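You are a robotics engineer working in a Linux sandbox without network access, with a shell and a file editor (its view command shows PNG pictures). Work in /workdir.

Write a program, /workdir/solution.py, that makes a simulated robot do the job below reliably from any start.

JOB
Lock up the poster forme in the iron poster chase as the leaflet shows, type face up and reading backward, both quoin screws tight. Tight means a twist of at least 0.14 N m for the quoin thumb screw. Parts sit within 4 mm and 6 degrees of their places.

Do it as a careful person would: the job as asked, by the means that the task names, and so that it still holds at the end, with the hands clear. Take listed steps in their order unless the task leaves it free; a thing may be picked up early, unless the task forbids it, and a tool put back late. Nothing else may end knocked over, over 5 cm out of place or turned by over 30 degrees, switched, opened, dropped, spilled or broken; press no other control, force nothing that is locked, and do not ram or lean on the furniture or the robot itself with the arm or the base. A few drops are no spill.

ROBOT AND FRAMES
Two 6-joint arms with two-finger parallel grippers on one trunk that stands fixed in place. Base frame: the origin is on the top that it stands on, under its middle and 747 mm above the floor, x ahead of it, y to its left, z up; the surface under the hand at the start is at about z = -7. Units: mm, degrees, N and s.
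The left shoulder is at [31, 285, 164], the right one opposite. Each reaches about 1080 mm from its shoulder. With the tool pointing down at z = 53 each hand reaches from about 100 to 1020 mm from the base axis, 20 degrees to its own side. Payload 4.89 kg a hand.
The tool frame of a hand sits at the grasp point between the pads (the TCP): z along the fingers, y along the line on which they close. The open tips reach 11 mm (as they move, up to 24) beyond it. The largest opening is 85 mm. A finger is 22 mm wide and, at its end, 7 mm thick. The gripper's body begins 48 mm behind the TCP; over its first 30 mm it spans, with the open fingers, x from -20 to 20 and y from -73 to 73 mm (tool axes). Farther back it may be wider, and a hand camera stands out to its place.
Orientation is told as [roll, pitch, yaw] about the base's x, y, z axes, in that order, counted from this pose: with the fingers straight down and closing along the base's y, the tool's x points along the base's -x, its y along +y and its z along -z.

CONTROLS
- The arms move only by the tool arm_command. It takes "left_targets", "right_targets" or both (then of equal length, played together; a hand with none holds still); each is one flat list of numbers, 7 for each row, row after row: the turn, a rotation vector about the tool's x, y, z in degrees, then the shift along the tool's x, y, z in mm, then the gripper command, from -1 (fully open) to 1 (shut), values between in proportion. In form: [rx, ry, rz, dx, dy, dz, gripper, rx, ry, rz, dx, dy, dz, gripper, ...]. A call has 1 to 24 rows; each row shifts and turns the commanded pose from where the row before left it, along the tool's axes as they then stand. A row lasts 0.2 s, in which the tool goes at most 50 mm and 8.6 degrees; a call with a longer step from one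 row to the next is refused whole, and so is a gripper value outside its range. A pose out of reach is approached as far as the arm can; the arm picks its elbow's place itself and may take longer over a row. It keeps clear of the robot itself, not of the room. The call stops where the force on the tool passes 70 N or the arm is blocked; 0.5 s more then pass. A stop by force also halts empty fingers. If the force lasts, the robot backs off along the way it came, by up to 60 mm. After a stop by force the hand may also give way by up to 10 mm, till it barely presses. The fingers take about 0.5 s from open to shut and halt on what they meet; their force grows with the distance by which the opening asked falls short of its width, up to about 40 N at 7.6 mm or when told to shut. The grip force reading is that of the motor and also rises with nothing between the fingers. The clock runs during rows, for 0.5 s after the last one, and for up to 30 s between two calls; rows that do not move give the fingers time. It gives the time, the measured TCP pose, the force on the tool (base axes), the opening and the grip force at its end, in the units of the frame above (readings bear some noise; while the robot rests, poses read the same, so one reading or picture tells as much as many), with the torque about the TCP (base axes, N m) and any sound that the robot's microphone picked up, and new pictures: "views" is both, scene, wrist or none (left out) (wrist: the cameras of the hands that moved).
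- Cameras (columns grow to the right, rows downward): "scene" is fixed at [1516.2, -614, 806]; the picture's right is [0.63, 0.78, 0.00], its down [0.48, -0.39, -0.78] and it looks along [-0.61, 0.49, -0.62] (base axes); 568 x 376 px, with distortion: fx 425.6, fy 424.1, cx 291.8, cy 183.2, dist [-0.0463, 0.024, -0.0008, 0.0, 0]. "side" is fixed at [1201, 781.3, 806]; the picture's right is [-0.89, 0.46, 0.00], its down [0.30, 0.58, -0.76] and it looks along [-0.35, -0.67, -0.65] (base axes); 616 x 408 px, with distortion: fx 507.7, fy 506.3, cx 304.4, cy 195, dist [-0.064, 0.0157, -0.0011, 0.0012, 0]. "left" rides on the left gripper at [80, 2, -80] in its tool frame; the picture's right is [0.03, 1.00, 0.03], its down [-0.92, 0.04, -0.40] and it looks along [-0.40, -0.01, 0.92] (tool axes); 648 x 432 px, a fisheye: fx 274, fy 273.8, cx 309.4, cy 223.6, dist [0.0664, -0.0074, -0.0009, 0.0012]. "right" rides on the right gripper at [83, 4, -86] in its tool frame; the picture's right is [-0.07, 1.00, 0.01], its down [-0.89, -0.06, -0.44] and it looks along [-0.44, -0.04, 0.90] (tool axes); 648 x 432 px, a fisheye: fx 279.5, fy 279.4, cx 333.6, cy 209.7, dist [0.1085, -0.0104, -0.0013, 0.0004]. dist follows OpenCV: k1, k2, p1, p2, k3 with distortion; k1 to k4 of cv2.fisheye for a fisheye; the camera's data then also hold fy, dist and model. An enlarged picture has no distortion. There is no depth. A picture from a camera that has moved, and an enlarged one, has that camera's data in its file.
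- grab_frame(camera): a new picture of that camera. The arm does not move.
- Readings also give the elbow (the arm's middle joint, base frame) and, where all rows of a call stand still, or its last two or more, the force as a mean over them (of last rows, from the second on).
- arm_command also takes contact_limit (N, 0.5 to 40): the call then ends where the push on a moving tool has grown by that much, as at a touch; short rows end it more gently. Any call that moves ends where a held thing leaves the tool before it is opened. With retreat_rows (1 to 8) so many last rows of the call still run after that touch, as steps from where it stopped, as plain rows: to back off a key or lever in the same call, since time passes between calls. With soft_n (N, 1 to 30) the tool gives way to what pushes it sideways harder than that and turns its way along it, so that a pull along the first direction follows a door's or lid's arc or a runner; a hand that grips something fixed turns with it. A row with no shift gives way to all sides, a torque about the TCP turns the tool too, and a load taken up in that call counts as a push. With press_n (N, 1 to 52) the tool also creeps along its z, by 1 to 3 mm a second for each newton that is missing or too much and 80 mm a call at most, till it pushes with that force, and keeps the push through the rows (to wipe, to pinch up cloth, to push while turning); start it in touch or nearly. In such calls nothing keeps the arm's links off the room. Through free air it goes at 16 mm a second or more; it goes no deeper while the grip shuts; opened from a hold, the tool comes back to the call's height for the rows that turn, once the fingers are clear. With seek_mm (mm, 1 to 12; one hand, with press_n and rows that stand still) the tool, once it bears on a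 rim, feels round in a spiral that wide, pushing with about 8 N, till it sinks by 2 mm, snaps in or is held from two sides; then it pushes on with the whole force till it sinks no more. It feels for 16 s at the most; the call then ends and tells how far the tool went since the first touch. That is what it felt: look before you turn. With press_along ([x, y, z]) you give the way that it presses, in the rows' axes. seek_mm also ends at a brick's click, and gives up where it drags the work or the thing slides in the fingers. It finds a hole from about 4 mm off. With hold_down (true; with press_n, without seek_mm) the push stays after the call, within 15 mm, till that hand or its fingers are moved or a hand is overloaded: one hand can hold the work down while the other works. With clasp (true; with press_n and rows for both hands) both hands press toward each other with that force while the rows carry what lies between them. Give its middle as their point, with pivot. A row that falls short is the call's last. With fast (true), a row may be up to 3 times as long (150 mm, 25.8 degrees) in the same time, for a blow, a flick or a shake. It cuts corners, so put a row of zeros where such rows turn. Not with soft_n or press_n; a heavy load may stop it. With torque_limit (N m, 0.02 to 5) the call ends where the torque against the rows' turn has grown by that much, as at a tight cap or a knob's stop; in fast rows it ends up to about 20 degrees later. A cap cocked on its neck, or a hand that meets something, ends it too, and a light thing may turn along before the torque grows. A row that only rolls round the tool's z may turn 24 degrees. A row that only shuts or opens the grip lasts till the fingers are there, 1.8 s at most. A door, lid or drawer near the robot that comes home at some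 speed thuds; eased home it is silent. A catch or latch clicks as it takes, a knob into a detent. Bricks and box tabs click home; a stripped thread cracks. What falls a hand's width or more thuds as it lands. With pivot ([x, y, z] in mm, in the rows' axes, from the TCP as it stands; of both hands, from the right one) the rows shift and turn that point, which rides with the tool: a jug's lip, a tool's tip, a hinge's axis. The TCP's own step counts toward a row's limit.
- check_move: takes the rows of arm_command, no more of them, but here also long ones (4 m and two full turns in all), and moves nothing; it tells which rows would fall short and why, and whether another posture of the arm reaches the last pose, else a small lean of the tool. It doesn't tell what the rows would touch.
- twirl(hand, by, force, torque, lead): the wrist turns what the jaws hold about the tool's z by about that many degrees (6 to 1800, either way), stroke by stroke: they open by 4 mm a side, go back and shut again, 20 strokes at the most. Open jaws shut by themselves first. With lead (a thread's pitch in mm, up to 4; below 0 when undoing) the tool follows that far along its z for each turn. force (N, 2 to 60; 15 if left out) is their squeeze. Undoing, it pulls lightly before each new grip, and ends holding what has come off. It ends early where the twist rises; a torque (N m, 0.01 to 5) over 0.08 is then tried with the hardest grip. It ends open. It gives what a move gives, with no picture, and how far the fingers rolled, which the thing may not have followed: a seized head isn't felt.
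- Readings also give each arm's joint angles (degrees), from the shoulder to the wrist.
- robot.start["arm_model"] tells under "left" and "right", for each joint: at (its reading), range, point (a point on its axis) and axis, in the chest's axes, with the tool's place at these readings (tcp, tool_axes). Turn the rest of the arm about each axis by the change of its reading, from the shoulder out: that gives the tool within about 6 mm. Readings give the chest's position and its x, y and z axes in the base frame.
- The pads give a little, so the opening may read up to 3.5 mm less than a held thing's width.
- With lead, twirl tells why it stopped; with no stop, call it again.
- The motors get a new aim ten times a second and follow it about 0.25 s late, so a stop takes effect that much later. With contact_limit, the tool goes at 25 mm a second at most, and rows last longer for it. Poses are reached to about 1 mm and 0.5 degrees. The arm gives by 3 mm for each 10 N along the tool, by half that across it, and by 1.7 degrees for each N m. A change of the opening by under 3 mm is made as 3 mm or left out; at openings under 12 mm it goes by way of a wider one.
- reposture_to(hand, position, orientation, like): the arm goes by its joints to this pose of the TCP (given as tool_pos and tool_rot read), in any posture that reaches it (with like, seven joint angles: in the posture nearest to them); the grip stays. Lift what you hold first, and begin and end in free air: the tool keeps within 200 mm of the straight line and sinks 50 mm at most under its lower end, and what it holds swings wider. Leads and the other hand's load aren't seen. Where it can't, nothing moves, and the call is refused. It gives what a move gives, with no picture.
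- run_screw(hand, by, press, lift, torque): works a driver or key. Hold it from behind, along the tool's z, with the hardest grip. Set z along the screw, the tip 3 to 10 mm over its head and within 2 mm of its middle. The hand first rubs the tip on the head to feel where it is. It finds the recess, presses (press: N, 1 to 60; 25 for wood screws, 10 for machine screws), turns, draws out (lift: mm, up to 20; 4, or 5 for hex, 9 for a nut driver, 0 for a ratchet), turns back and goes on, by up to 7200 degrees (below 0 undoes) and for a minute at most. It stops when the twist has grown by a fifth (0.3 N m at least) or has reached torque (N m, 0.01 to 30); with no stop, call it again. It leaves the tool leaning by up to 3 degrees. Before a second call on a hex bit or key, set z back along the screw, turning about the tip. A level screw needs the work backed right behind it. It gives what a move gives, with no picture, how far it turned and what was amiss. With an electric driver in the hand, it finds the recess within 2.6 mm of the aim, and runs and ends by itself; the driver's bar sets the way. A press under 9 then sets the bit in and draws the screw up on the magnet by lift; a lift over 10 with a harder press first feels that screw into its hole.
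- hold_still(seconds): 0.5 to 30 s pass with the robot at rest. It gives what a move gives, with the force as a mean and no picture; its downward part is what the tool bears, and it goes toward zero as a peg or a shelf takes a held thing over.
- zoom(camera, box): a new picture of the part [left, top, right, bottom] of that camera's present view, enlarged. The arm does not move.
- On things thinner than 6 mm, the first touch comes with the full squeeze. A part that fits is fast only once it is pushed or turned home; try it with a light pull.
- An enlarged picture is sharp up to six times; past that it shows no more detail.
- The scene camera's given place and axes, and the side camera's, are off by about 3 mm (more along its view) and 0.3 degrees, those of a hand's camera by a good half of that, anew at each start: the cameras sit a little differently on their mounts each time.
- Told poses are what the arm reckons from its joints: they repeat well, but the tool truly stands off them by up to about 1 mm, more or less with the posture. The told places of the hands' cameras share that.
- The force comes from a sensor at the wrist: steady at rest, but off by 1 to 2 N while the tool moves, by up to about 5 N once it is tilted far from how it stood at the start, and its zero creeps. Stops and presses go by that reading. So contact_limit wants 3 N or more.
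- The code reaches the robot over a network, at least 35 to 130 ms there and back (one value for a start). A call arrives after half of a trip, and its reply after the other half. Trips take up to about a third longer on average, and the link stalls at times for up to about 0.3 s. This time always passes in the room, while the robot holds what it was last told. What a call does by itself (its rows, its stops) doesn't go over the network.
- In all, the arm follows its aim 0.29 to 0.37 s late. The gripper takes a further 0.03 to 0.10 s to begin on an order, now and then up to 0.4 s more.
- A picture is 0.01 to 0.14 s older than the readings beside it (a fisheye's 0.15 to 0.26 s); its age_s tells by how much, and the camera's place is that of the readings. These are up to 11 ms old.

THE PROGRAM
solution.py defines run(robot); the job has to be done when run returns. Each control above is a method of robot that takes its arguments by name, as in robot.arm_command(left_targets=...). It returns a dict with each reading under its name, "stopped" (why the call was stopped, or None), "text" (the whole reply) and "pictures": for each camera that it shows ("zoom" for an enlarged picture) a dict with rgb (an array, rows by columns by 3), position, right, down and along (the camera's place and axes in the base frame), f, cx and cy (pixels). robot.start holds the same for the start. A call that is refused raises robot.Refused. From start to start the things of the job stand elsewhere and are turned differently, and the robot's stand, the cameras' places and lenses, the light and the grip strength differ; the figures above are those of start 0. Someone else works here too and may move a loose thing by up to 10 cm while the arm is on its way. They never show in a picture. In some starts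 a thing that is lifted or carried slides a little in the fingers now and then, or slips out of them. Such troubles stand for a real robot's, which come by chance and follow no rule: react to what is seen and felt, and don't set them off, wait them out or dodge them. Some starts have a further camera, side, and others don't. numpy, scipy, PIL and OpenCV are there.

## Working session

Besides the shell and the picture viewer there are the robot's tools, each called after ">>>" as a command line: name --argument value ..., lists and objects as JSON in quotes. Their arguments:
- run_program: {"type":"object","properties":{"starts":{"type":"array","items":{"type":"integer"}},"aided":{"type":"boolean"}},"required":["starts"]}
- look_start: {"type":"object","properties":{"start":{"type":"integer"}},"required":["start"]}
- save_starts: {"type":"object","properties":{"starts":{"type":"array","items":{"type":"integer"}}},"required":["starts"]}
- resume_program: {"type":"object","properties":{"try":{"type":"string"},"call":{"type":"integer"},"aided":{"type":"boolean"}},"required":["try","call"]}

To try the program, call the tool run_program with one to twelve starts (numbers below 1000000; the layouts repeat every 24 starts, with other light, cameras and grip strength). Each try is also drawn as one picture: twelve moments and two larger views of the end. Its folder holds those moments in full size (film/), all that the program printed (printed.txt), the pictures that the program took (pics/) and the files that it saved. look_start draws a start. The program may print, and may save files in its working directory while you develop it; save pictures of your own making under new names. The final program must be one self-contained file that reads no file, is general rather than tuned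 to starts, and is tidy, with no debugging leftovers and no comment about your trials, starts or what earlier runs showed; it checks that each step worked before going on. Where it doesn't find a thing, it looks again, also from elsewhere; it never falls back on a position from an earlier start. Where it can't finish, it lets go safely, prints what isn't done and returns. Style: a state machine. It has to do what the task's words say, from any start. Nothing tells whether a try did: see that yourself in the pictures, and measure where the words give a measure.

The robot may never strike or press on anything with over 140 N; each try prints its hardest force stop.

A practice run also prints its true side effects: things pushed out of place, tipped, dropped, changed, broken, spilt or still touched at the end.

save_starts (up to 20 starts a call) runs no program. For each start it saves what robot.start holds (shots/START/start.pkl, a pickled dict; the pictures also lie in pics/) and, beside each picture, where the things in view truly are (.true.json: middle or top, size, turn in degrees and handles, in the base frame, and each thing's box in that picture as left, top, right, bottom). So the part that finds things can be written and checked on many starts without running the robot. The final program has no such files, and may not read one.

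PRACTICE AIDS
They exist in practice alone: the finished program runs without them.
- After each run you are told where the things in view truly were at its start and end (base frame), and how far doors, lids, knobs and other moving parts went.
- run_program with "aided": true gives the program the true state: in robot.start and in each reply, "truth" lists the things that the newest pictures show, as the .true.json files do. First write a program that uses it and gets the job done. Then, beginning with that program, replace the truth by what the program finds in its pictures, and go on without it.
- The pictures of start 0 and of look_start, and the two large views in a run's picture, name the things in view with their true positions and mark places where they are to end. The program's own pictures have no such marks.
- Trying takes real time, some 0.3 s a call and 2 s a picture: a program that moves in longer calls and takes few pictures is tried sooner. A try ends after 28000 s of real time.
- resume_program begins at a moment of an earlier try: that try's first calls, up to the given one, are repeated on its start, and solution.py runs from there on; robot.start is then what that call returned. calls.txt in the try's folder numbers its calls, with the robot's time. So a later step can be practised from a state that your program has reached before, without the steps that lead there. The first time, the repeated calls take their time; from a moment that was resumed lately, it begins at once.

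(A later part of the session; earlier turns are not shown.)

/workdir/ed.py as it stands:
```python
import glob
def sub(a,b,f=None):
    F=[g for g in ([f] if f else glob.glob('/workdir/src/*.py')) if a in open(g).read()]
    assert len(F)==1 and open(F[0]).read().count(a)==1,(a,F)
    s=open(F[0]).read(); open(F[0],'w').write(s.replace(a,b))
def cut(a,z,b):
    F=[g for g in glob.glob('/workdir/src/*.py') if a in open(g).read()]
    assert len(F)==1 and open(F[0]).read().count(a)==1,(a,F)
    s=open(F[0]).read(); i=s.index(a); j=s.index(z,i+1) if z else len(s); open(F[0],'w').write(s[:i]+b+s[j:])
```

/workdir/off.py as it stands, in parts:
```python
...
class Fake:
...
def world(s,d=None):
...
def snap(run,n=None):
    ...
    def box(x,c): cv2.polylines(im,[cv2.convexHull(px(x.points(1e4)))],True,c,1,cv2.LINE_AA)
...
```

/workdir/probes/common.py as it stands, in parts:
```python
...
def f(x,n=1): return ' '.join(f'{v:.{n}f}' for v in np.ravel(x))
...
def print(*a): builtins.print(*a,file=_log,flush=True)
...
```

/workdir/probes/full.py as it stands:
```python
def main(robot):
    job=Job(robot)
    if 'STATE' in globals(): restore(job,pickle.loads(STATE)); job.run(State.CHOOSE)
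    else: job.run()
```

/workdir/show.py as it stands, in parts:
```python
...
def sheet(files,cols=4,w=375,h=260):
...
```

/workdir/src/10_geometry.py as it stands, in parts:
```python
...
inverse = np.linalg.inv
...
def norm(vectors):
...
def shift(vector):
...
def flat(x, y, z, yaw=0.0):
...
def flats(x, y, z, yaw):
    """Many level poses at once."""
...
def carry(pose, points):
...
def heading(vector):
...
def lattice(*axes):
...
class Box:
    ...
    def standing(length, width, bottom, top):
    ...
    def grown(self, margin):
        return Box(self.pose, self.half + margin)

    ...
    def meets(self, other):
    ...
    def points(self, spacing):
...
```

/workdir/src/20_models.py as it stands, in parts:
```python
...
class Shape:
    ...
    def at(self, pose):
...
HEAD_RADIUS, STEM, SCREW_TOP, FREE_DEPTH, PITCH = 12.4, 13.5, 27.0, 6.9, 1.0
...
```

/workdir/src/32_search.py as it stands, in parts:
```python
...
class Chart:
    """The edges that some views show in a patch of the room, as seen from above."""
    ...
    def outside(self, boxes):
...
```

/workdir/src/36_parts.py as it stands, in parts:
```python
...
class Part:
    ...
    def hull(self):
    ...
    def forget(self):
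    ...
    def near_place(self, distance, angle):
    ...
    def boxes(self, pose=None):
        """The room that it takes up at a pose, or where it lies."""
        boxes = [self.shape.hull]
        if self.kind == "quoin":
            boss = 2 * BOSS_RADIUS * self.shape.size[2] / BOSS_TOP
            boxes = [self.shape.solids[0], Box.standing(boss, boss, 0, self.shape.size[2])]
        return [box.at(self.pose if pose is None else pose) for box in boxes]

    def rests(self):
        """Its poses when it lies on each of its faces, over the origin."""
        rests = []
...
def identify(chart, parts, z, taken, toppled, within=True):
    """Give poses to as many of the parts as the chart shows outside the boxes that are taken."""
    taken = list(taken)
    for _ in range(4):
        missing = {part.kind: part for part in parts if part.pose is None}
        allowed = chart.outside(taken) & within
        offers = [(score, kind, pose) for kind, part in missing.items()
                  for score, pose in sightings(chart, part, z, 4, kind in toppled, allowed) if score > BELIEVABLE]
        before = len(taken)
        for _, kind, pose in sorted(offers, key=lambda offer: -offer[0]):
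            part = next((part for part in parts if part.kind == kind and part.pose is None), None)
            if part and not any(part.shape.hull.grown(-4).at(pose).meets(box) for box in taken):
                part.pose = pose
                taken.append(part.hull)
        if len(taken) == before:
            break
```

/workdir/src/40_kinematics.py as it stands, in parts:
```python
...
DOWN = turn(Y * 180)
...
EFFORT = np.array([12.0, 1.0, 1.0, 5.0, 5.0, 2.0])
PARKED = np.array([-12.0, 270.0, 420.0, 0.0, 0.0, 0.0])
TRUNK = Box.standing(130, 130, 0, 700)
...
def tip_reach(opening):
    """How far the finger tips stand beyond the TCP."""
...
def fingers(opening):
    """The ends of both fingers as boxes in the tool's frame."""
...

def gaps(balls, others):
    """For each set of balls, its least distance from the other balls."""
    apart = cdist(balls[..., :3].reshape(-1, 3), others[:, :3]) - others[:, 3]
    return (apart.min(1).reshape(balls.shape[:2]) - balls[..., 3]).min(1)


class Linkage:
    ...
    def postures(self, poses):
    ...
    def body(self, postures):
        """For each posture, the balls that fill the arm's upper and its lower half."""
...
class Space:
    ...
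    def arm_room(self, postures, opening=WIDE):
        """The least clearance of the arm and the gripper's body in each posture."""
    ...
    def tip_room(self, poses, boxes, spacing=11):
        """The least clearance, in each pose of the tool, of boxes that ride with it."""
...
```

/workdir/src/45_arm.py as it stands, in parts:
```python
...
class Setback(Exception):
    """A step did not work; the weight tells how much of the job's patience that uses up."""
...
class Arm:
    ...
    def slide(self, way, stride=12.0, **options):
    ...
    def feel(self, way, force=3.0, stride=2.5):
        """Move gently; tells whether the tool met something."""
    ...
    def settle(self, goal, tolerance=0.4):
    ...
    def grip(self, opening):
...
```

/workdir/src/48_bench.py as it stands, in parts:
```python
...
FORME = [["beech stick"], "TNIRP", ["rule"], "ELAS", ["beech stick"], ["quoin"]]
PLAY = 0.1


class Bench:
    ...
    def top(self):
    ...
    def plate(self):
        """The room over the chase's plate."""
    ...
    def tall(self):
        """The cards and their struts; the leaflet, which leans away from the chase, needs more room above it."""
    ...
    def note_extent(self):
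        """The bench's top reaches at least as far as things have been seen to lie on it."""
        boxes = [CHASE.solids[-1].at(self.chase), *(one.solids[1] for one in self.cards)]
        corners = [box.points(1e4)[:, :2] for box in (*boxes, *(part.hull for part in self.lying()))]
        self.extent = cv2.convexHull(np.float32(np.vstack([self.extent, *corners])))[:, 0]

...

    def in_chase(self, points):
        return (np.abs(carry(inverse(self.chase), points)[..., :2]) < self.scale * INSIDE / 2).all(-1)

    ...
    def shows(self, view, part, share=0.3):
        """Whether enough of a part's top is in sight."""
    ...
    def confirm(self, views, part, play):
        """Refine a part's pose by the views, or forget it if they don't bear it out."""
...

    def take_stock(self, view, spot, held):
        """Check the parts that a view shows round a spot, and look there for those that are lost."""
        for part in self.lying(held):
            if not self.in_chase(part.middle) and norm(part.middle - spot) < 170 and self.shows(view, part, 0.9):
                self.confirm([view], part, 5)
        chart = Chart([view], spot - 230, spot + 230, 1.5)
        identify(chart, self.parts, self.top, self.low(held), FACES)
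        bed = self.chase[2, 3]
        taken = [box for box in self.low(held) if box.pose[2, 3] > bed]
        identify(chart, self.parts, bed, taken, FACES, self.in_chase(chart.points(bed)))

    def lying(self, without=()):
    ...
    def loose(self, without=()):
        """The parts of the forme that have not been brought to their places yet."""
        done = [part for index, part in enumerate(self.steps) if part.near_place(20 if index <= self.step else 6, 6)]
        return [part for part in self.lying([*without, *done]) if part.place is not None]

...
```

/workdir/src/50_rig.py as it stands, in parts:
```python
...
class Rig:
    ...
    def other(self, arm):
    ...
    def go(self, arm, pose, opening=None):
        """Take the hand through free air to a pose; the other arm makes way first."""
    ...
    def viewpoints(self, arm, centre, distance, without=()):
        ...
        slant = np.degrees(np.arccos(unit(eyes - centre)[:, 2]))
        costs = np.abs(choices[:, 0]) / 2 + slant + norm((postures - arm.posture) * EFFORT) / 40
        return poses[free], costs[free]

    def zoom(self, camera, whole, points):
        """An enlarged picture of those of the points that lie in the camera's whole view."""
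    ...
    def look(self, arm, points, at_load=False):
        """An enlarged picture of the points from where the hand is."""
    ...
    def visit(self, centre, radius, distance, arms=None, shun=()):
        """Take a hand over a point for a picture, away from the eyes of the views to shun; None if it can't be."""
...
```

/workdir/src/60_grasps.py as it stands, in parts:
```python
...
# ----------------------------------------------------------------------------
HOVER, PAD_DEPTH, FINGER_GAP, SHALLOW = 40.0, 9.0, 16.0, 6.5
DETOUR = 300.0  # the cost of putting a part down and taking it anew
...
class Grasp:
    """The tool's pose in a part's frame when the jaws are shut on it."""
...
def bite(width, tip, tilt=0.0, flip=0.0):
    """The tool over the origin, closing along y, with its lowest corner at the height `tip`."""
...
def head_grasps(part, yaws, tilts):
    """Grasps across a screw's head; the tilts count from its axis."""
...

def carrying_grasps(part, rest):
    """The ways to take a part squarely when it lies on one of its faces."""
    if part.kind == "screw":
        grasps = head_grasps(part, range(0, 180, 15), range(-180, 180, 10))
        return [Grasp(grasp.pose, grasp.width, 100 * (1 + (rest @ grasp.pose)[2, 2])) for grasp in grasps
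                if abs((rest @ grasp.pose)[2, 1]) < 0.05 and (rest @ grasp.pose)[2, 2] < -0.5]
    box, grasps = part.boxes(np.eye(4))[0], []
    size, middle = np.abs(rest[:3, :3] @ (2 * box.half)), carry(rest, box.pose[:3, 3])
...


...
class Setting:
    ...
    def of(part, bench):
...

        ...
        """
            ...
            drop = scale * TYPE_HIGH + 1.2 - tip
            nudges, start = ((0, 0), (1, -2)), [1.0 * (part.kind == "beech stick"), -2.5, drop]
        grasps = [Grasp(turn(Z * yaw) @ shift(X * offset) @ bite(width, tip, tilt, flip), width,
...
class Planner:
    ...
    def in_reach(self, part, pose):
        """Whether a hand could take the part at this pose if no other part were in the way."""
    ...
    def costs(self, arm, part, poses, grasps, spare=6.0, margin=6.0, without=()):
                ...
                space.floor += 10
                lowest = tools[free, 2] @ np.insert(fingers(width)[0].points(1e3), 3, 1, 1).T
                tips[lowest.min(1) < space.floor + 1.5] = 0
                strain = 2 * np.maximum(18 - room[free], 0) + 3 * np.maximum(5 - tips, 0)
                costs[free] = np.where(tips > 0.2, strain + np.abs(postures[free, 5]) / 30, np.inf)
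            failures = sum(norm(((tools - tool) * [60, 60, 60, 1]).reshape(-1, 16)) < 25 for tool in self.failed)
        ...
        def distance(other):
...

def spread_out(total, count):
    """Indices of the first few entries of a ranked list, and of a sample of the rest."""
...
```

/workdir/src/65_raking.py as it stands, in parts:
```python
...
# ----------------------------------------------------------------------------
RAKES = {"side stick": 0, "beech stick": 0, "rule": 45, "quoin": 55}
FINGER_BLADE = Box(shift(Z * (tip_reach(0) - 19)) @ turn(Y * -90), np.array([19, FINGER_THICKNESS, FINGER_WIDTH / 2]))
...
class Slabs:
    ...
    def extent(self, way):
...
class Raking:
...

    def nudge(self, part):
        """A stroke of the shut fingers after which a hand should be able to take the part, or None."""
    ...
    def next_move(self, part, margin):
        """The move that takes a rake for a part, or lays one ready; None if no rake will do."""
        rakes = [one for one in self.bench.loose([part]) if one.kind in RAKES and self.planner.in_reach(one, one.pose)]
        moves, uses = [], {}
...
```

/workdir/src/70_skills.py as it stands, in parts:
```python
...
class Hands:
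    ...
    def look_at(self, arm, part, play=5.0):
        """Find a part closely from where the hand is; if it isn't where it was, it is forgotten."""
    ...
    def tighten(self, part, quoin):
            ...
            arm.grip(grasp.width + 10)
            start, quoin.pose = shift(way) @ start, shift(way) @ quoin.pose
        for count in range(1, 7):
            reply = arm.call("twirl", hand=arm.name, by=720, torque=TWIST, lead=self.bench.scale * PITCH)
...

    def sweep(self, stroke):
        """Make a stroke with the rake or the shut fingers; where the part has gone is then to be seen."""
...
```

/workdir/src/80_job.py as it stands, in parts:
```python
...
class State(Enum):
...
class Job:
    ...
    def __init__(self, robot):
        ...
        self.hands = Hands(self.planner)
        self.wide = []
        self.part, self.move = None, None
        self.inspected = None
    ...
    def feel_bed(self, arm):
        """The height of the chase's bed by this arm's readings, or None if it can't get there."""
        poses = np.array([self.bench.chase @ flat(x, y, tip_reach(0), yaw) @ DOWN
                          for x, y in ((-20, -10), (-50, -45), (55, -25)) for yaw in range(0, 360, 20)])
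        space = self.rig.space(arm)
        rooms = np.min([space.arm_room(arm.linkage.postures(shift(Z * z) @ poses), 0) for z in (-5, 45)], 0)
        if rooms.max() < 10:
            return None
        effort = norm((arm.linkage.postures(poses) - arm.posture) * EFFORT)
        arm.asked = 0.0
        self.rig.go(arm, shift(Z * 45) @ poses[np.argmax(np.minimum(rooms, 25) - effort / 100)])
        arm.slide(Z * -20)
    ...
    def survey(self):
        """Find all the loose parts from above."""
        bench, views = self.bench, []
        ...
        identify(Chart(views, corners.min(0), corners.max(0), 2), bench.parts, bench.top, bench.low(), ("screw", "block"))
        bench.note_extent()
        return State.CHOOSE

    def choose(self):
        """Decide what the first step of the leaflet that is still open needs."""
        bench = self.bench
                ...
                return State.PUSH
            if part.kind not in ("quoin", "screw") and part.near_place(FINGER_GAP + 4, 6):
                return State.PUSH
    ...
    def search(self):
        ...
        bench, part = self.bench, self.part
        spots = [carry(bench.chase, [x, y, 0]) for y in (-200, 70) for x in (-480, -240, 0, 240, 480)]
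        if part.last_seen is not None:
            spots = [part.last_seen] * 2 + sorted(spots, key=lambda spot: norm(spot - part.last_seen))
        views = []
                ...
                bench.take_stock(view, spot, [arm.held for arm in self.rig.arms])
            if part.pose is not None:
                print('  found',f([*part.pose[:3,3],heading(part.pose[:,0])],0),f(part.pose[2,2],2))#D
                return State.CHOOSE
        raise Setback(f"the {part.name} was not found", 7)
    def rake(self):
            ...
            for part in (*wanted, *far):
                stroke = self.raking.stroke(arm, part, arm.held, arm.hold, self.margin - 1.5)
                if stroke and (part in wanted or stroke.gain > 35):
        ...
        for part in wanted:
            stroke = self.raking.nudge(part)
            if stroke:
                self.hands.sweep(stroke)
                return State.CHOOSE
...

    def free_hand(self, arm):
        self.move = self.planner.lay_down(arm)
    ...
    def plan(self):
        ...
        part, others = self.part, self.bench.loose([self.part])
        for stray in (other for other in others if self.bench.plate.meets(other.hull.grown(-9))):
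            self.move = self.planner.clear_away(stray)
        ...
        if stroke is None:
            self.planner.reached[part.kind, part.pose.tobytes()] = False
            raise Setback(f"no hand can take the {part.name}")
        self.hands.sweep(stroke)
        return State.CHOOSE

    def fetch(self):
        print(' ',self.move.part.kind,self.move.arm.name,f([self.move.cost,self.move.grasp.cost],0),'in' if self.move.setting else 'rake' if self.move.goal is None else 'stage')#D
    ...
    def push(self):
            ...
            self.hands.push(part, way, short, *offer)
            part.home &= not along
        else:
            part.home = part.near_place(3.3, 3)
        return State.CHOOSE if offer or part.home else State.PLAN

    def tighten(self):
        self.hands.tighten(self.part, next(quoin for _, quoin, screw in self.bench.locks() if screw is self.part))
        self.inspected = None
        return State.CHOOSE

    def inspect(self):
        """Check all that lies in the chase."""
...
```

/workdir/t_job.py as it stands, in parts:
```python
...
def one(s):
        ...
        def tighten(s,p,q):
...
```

View /workdir/v/a.png

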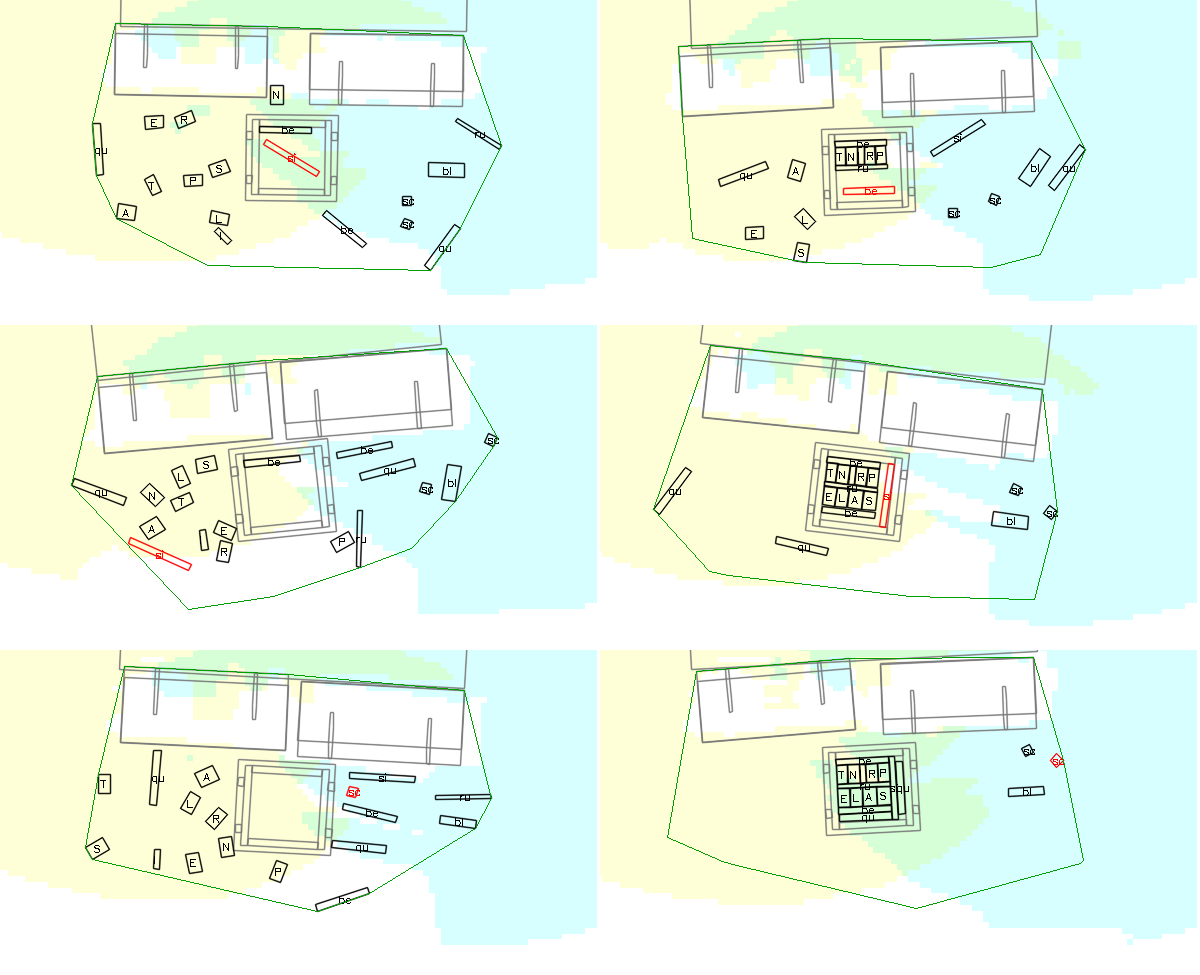

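```bash
cd /workdir && export OMP_NUM_THREADS=1 OPENBLAS_NUM_THREADS=1; grep -E "^(1|2|5|7) " runs/027_start111/calls2.txt | cut -c1-80; cat > t.py <<'E'
from off import *
import show
job=world(111,snap('027_start111',603)); b=job.bench; arm=job.rig.arms[1]
for P in ([-12,269,420,0,0,0],[-18,416,70,7,14,61],[-18,416,79,7,13,61]):
    u,l=arm.linkage.body(np.array([P],float)); W=u[0]
    D=np.array([bx.distance(W[:,:3])-W[:,3] for bx in b.tall()]); k=np.unravel_index(D.argmin(),D.shape); print(P,k,D.min().round(),W[k[1]].round(),W[17].round())
print([c.solids[0].points(1e4)[[1,3]].round() for c in b.cards])
F=sorted(glob.glob('runs/027_start119/pics/*zoom.png'))
print([x[-12:-9] for x in F])
show.sheet(['runs/027_start111/pics/000_scene.png',sorted(glob.glob('runs/027_start111/film/*'))[7]]+F[9:10]+F[13:14],2,620,420)
E
python t.py
```

```text
1 right arm_command 326.5 -286.1 429.0 P -0 166 429 0 0 -0 F 0.5 -0.1 -0.4 o 85.
2 left arm_command 326.9 285.7 429.5 P 0 166 430 0 0 0 F -0.6 0.0 0.3 o 85.2 
5 right arm_command 326.9 -286.1 429.2 P -0 167 429 0 0 -0 F 0.0 0.3 -0.3 o 85.2
7 left arm_command 327.3 285.8 429.7 P 0 167 430 0 0 0 F -0.3 -0.3 0.0 o 85.2 
[-12, 269, 420, 0, 0, 0] (np.int64(0), np.int64(0)) 259.0 [ 60. 420.  44.  65.] [-22. 262. 574.  54.]
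[-18, 416, 70, 7, 14, 61] (np.int64(0), np.int64(5)) 253.0 [108. 273. 164.  60.] [233. 331. 566.  54.]
[-18, 416, 79, 7, 13, 61] (np.int64(0), np.int64(5)) 253.0 [108. 273. 164.  60.] [226. 329. 569.  54.]
[array([[535., -45., 251.],
       [518., 354., 251.]]), array([[ 415., -127.,  252.],
       [ 450., -526.,  252.]])]
['014', '017', '021', '025', '038', '041', '045', '049', '060', '064', '071', '075', '078', '082', '087', '091', '096', '100', '103', '107', '112', '117', '120', '124', '129', '132', '137', '140', '144', '147', '152', '157', '160', '163', '168', '171', '176', '179', '182', '186', '190']
```

View /workdir/v/a.png

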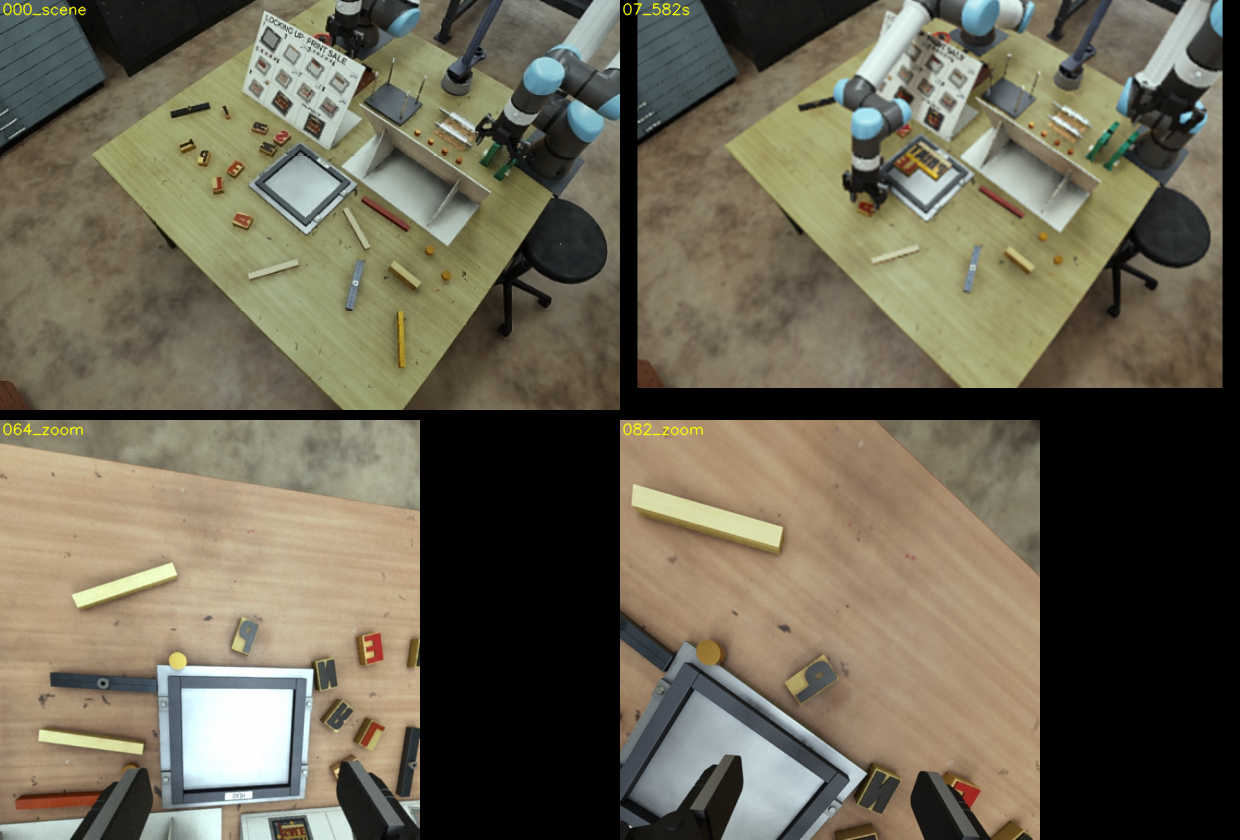

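```bash
cd /workdir && cat > e.py <<'E'
from ed import *
sub("return Box(self.pose, self.half + margin)","return Box(self.pose, np.maximum(self.half + margin, 0.1))")
sub("self.bench.plate.meets(other.hull.grown(-9))","self.bench.plate.distance(other.middle) < -3")
sub("PARKED = np.array([-12.0, 270.0,","PARKED = np.array([-2.0, 250.0,")
sub("strain + np.abs(postures[free, 5]) / 30, np.inf)","strain + awkwardness(postures[free]), np.inf)")
sub("norm((postures - arm.posture) * EFFORT) / 40\n","norm((postures - arm.posture) * EFFORT) / 40 + awkwardness(postures)\n")
sub('''def gaps(balls, others):''','''def awkwardness(postures):
    """A far roll counts a little; an outward swing counts more, for it turns the shoulder toward other work."""
    return np.abs(postures[:, 5]) / 30 + 2 * np.maximum(-6 - postures[:, 0], 0)


def gaps(balls, others):''')
# screws
sub('''            boxes = [self.shape.solids[0], Box.standing(boss, boss, 0, self.shape.size[2])]
''','''            boxes = [self.shape.solids[0], Box.standing(boss, boss, 0, self.shape.size[2])]
        elif self.kind == "screw":
            width, _, height = self.shape.size
            boxes = [Box.standing(width, width, height * STEM / SCREW_TOP, height), self.shape.solids[-1]]
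''')
sub("allowed = chart.outside(taken) & within","allowed = chart.outside([box.grown(-3) for box in taken]) & within")
sub("not any(part.shape.hull.grown(-4).at(pose).meets(box) for box in taken)","not any(part.boxes(pose)[0].grown(-4).meets(box) for box in taken)")
cut('''    if part.kind == "screw":
        grasps = head_grasps(part, range(0, 180, 15), range(-180''','''    box, grasps = part.boxes''','''    if part.kind == "screw":
        return screw_grasps(part, rest)
''')
sub('''def carrying_grasps(part, rest):''','''def tip_corners(opening):
    return np.vstack([box.points(1e3) for box in fingers(opening)[::2]])


def screw_grasps(part, rest):
    """The grasps across a screw's head that come from above, raised where the tips would touch the bench."""
    grasps = []
    for grasp in head_grasps(part, range(0, 180, 15), range(-180, 180, 10)):
        tool = rest @ grasp.pose
        if abs(tool[2, 1]) < 0.3 and tool[2, 2] < -0.45:
            rise = max(2.5 - carry(tool, tip_corners(grasp.width + 8))[:, 2].min(), 0)
            cost = 100 * (1 + tool[2, 2] + abs(tool[2, 1])) + 4 * rise
            grasps.append(Grasp(inverse(rest) @ shift(Z * rise) @ tool, grasp.width, cost))
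    return grasps


def carrying_grasps(part, rest):''')
sub("np.insert(fingers(width)[0].points(1e3), 3, 1, 1).T","np.insert(tip_corners(width), 3, 1, 1).T")
sub("            start, quoin.pose = shift(way) @ start, shift(way) @ quoin.pose\n","            start = shift(way) @ start\n        quoin.pose = quoin.place\n")
# bench extent
cut('''        self.extent = cv2.convexHull''','''    def in_chase''','''        corners = np.vstack([self.extent, *corners])
        self.extent = np.array([corners.min(0), corners.max(0)])

    def supports(self, points):
        """Which points are known to lie over the bench."""
        return ((points[..., :2] > self.extent[0]) & (points[..., :2] < self.extent[1])).all(-1)

''')
# drops
sub("nudges, start = ((0, 0), (1, -2)), [1.0 * (part.kind == \"beech stick\"), -2.5, drop]","nudges, start = ((0, 0), (0, -2)), [3.5, -3, drop] if part.kind == \"beech stick\" else [0, -5.5, drop]")
sub("part.near_place(FINGER_GAP + 4, 6)","part.near_place(WITHIN_A_PUSH, 8)")
sub("part.near_place(20 if index <= self.step else 6, 6)]","\n                if part.near_place(WITHIN_A_PUSH if index <= self.step else 6, 8)]")
sub("enumerate(self.steps) if \n","enumerate(self.steps)\n")
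sub("PLAY = 0.1\n","PLAY, WITHIN_A_PUSH = 0.1, 25.0\n")
# drag
sub('''def spread_out(total, count):''','''    def drag(self, part, way):
        """The best way to draw a part off the wall with the finger tips on its top, as arm and pose; None if none."""
        spot = part.middle + 2 * way + Z * part.shape.hull.half[2]
        offers = []
        for arm, tilt, flip in itertools.product(self.rig.arms, range(-24, 25, 8), (0, 180)):
            pose = flat(*spot, heading(way) + 90) @ bite(0, 0, tilt, flip)
            space, poses = self.rig.space(arm, [part]), [pose, shift(way * DRAG) @ pose, shift(Z * HOVER) @ pose]
            if space.arm_room(arm.linkage.postures(poses), 60).min() > 5 and space.tip_room(poses, fingers(0)).min() > 0:
                offers.append((abs(tilt), arm, pose))
        return min(offers, key=first)[1:] if offers else None


def spread_out(total, count):''')
sub("        return None\n\n\n    def drag","        return None\n\n    def drag")
sub("HOVER, PAD_DEPTH, FINGER_GAP, SHALLOW = 40.0, 9.0, 16.0, 6.5","HOVER, PAD_DEPTH, FINGER_GAP, SHALLOW, DRAG = 40.0, 9.0, 16.0, 6.5, 6.5")
sub('''    def sweep(self, stroke):''','''    def drag(self, part, way, arm, pose):
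        """Draw a part a little way with the finger tips on its top."""
        self.rig.go(arm, shift(Z * HOVER) @ pose, 0.0)
        arm.settle(shift(Z * 12) @ pose, 0.6)
        arm.feel(Z * -17, 3, 1.0)
        arm.feel(way * DRAG, 12, 1.5)
        print('  dragged',f((arm.pose-pose)[:3,3]),'F',f(arm.force))#D
        part.pose = shift(way * DRAG / 2) @ part.pose
        arm.slide(Z * HOVER)
        arm.grip(60)
        self.look_at(arm, part)

    def sweep(self, stroke):''')
cut('''            part.home &= not along
''','''    def tighten(self):''','''            part.home &= not along
        elif part.near_place(3.3, 3):
            part.home = True
        else:
            offer = self.planner.drag(part, way)
            if offer is None:
                return State.PLAN
            self.hands.drag(part, way, *offer)
        return State.CHOOSE

''')
# bed
cut('''        poses = np.array([self.bench.chase @ flat(x, y, tip_reach(0), yaw)''','''        space = self.rig.space(arm)
        rooms''','''        spots = lattice((-55, -20, 20, 55), (-50, -10, 30), range(0, 360, 30)).reshape(-1, 3)
        poses = self.bench.chase @ flats(*spots.T[:2], tip_reach(0), spots[:, 2]) @ DOWN
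''')
sub("if rooms.max() < 10:","if rooms.max() < 4:")
# search
cut('''        if part.last_seen is not None:
            spots = [part''','''            if part.pose is not None:
                print('  found\'''','''        if part.last_seen is not None:
            spots = sorted([part.last_seen, *spots], key=lambda spot: norm(spot - part.last_seen))
        for spot in spots:
            centre, views = np.array([*spot[:2], bench.top]), []
            for _ in range(1 + (spot is part.last_seen)):
                views += filter(None, [self.rig.visit(centre, 190, 290, shun=[*views, *self.searched[-6:]])])
            self.searched += views
            if views:
                bench.take_stock(views, centre, [arm.held for arm in self.rig.arms])
''')
sub('''            if part.pose is not None:
                print('  found\'''','''            if part.pose is not None:
                self.searched.clear()
                print('  found\'''')
sub("*self.searched[-6:]]","*self.searched]")
sub("        self.wide = []\n","        self.wide, self.searched = [], []\n")
sub("for x in (-480, -240, 0, 240, 480)]\n","for x in (0, -240, -480, 240, 480)]\n")
sub('''    def take_stock(self, view, spot, held):
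        """Check the parts that a view shows round a spot, and look there for those that are lost."""
        for part in self.lying(held):
            if not self.in_chase(part.middle) and norm(part.middle - spot) < 170 and self.shows(view, part, 0.9):
                self.confirm([view], part, 5)
        chart = Chart([view], spot''','''    def take_stock(self, views, spot, held):
        """Check the parts that the views show round a spot, and look there for those that are lost."""
        for part in self.lying(held):
            clear = [view for view in views if self.shows(view, part, 0.9)]
            if clear and not self.in_chase(part.middle) and norm(part.middle - spot) < 170:
                self.confirm(clear, part, 5)
        chart = Chart(views, spot''')
sub('''        bench.note_extent()
        return State.CHOOSE''','''        bench.note_extent()
        for part in bench.loose():
            if part.pose[2, 2] < 0.9:
                part.forget()
        return State.CHOOSE''')
sub('"""Find all the loose parts from above."""','"""Find all the loose parts from above; those that seem toppled are left for a closer look."""')
# raking
cut('''                stroke = self.raking.stroke(arm, part, arm.held, arm.hold, self.margin - 1.5)''','''    def free_hand''','''                strokes = (self.raking.stroke(arm, part, arm.held, arm.hold, self.margin - less) for less in (0, 2))
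                stroke = next(filter(None, strokes), None)
                if stroke and (part in wanted or stroke.gain > 35):
                    return self.sweep(stroke)
            return self.free_hand(arm)
        nudges = [stroke for part in wanted for stroke in self.raking.nudges(part)]
        for stroke in nudges:
            if self.planner.in_reach(stroke.part, stroke.end):
                return self.sweep(stroke)
        pressing = self.bench.step >= len(self.bench.steps) - 6 or any(part.kind == self.part.kind for part in wanted)
        for self.margin, gain in ((8.0, 14.0), (3.0, 0.0))[:1 + pressing]:
            moves = itertools.chain((self.raking.next_move(part, self.margin, gain) for part in wanted),
                                    map(self.planner.make_room, wanted * pressing))
            self.move = next(filter(None, moves), None)
            if self.move:
                return State.FETCH
        if not pressing:
            self.raking_from = self.bench.step + 1
            return State.CHOOSE
        if not nudges:
            raise Setback(f"the {wanted[0].name} is out of reach", 7)
        return self.sweep(nudges[0])

    def sweep(self, stroke):
        self.hands.sweep(stroke)
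        return State.CHOOSE

''')
cut('''        stroke = self.raking.nudge(part)
        if stroke is None:''','''    def fetch(self)''','''        self.planner.reached[part.kind, part.pose.tobytes()] = False
        raise Setback(f"no hand can take the {part.name}")

''')
cut('''    def nudge(self, part):''','''        rakes = [one for''','''    def nudges(self, part):
        """The best stroke of each hand's shut fingers, if it has one."""
        return filter(None, (self.stroke(arm, part) for arm in self.rig.arms))

    def next_move(self, part, margin, gain):
        """The move that takes a rake for a part, or lays one ready; None if no rake gains that much."""
''')
sub("                    if stroke:\n                        cost = 12","                    if stroke and stroke.gain > gain:\n                        cost = 12")
sub('"beech stick": 0, "rule": 45','"beech stick": 5, "rule": 45')
E
python e.py && export OMP_NUM_THREADS=1 OPENBLAS_NUM_THREADS=1 && python build.py probes/full.py runs/027_start99/S.pkl:706 && (timeout 570 python t_job.py 0 7 21 16 22 23 18 > t_job.txt 2>&1; cat t_job.txt)
```

```text
7 ok 45 P:r_ ru:l_ si:l_ si:r (qu65) (qu33)_ L:r_ be:l~b qu:r_ qu:r~b sc:l_
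0 ok 158 be:lb si:lb si:r (I14) (I16) (I23) (I52)_ si:r_ si:r (R44) (R60) (P99)_ ru:l_ si:r (P22)_ I:r_ P:lb E:r_ be:l~_ si:r_ qu:l_ sc:l_
16 ok 28 (N7) si:r (I85)_ N:r_ be:r_ qu:l_
22 ok 43 si:l (P21)_ si:l_ si:r (P16) (E72)_ P:rb ru:l_ S:r_ be:r~_
23 ok 27 be:rb (P78) P:r_ ru:l_ (si39) si:l (be58) (sc24) (sc21)_
18 ok 73 be:rb ru:lb qu:l (be124) (sc53) (sc8)_ si:r~_ si:r (sc55)_ be:r~_ qu:r_ <Setback: no hand can take the letter L.> (L31) L:r_ si:rb sc:r_
21 FAIL 300 be:l_ be:lb qu:lb qu:l_ qu:lb qu:l_ qu:lb L:r_ si:l (I20) (I11) (S106) (be53) (be80)_ be:r~_ be:r (I46)_ qu:r_ I:r_ be:r_ qu:r_ <Setback: the letter P is out of reach.> <Setback: the letter P is out of reach.>
```

>>> resume_program --try "027_start99" --call 706

```text
start 99: the program ran to its end; ended at 1817 s after 248 calls; force stops 0; side effects: none; picture: runs/028_start99/film.png
truly, at the start (base frame, mm): poster letter p middle [905.0, -445.0, 9.0], turned 137.0 degrees; poster letter r middle [696.0, -293.0, 9.0], turned -7.0 degrees; poster letter i middle [815.0, -258.0, 9.0], turned 97.0 degrees; poster letter n middle [954.0, -318.0, 9.0], turned -137.0 degrees; poster letter t middle [800.0, -472.0, 9.0], turned -17.0 degrees; poster letter s middle [678.0, -369.0, 9.0], turned -63.0 degrees; poster letter a middle [974.0, -159.0, 9.0], turned -81.0 degrees; poster letter l middle [776.0, -321.0, 9.0], turned 5.0 degrees; poster letter e middle [983.0, -467.0, 9.0], turned -13.0 degrees; beech furniture stick middle [886.0, 147.0, 5.0], turned 90.0 degrees; beech furniture stick middle [998.0, 333.0, 5.0], turned 6.0 degrees; brass rule middle [834.0, 142.0, 9.0], turned 84.0 degrees; red side stick middle [762.0, 121.0, 5.0], turned -83.0 degrees; steel quoin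 middle [1041.0, -40.0, 9.0], turned 83.0 degrees; steel quoin middle [784.0, -593.0, 9.0], turned -37.0 degrees; quoin thumb screw middle [841.0, 390.0, 11.0], turned 126.0 degrees
truly, at the end (base frame, mm): poster letter p middle [751.0, -70.0, 21.0], turned 83.0 degrees; poster letter r middle [747.0, -101.0, 21.0], turned 83.0 degrees; poster letter i middle [745.0, -125.0, 21.0], turned -97.0 degrees; poster letter n middle [742.0, -149.0, 21.0], turned 83.0 degrees; poster letter t middle [738.0, -179.0, 21.0], turned 83.0 degrees; poster letter s middle [811.0, -80.0, 21.0], turned 83.0 degrees; poster letter a middle [807.0, -116.0, 21.0], turned 83.0 degrees; poster letter l middle [803.0, -151.0, 21.0], turned 83.0 degrees; poster letter e middle [799.0, -183.0, 21.0], turned 83.0 degrees; beech furniture stick middle [838.0, -135.0, 17.0], turned 83.0 degrees; beech furniture stick middle [712.0, -121.0, 17.0], turned -97.0 degrees; brass rule middle [775.0, -128.0, 21.0], turned 83.0 degrees; red side stick middle [794.0, -52.0, 17.0], turned 173.0 degrees; steel quoin middle [858.0, -138.0, 21.0], turned 83.0 degrees; steel quoin middle [798.0, -34.0, 21.0], turned -8.0 degrees; quoin thumb screw middle [858.0, -138.0, 33.0], turned 23.0 degrees
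locked {}
```

```bash
cd /workdir && grep -A1 "dragged" runs/028_start99/log.txt; python build.py probes/full.py
```

```text
  dragged 0.1 -6.9 -0.1 F 0.1 -0.3 -0.1
  see side stick 0.82 moved 0.7 2.5 0.1 at -0.8 -18.1
--
  dragged -0.3 -6.4 0.1 F 0.1 0.0 -0.1
  see side stick 0.93 moved -0.7 -3.2 -0.2 at -0.6 -11.6
```

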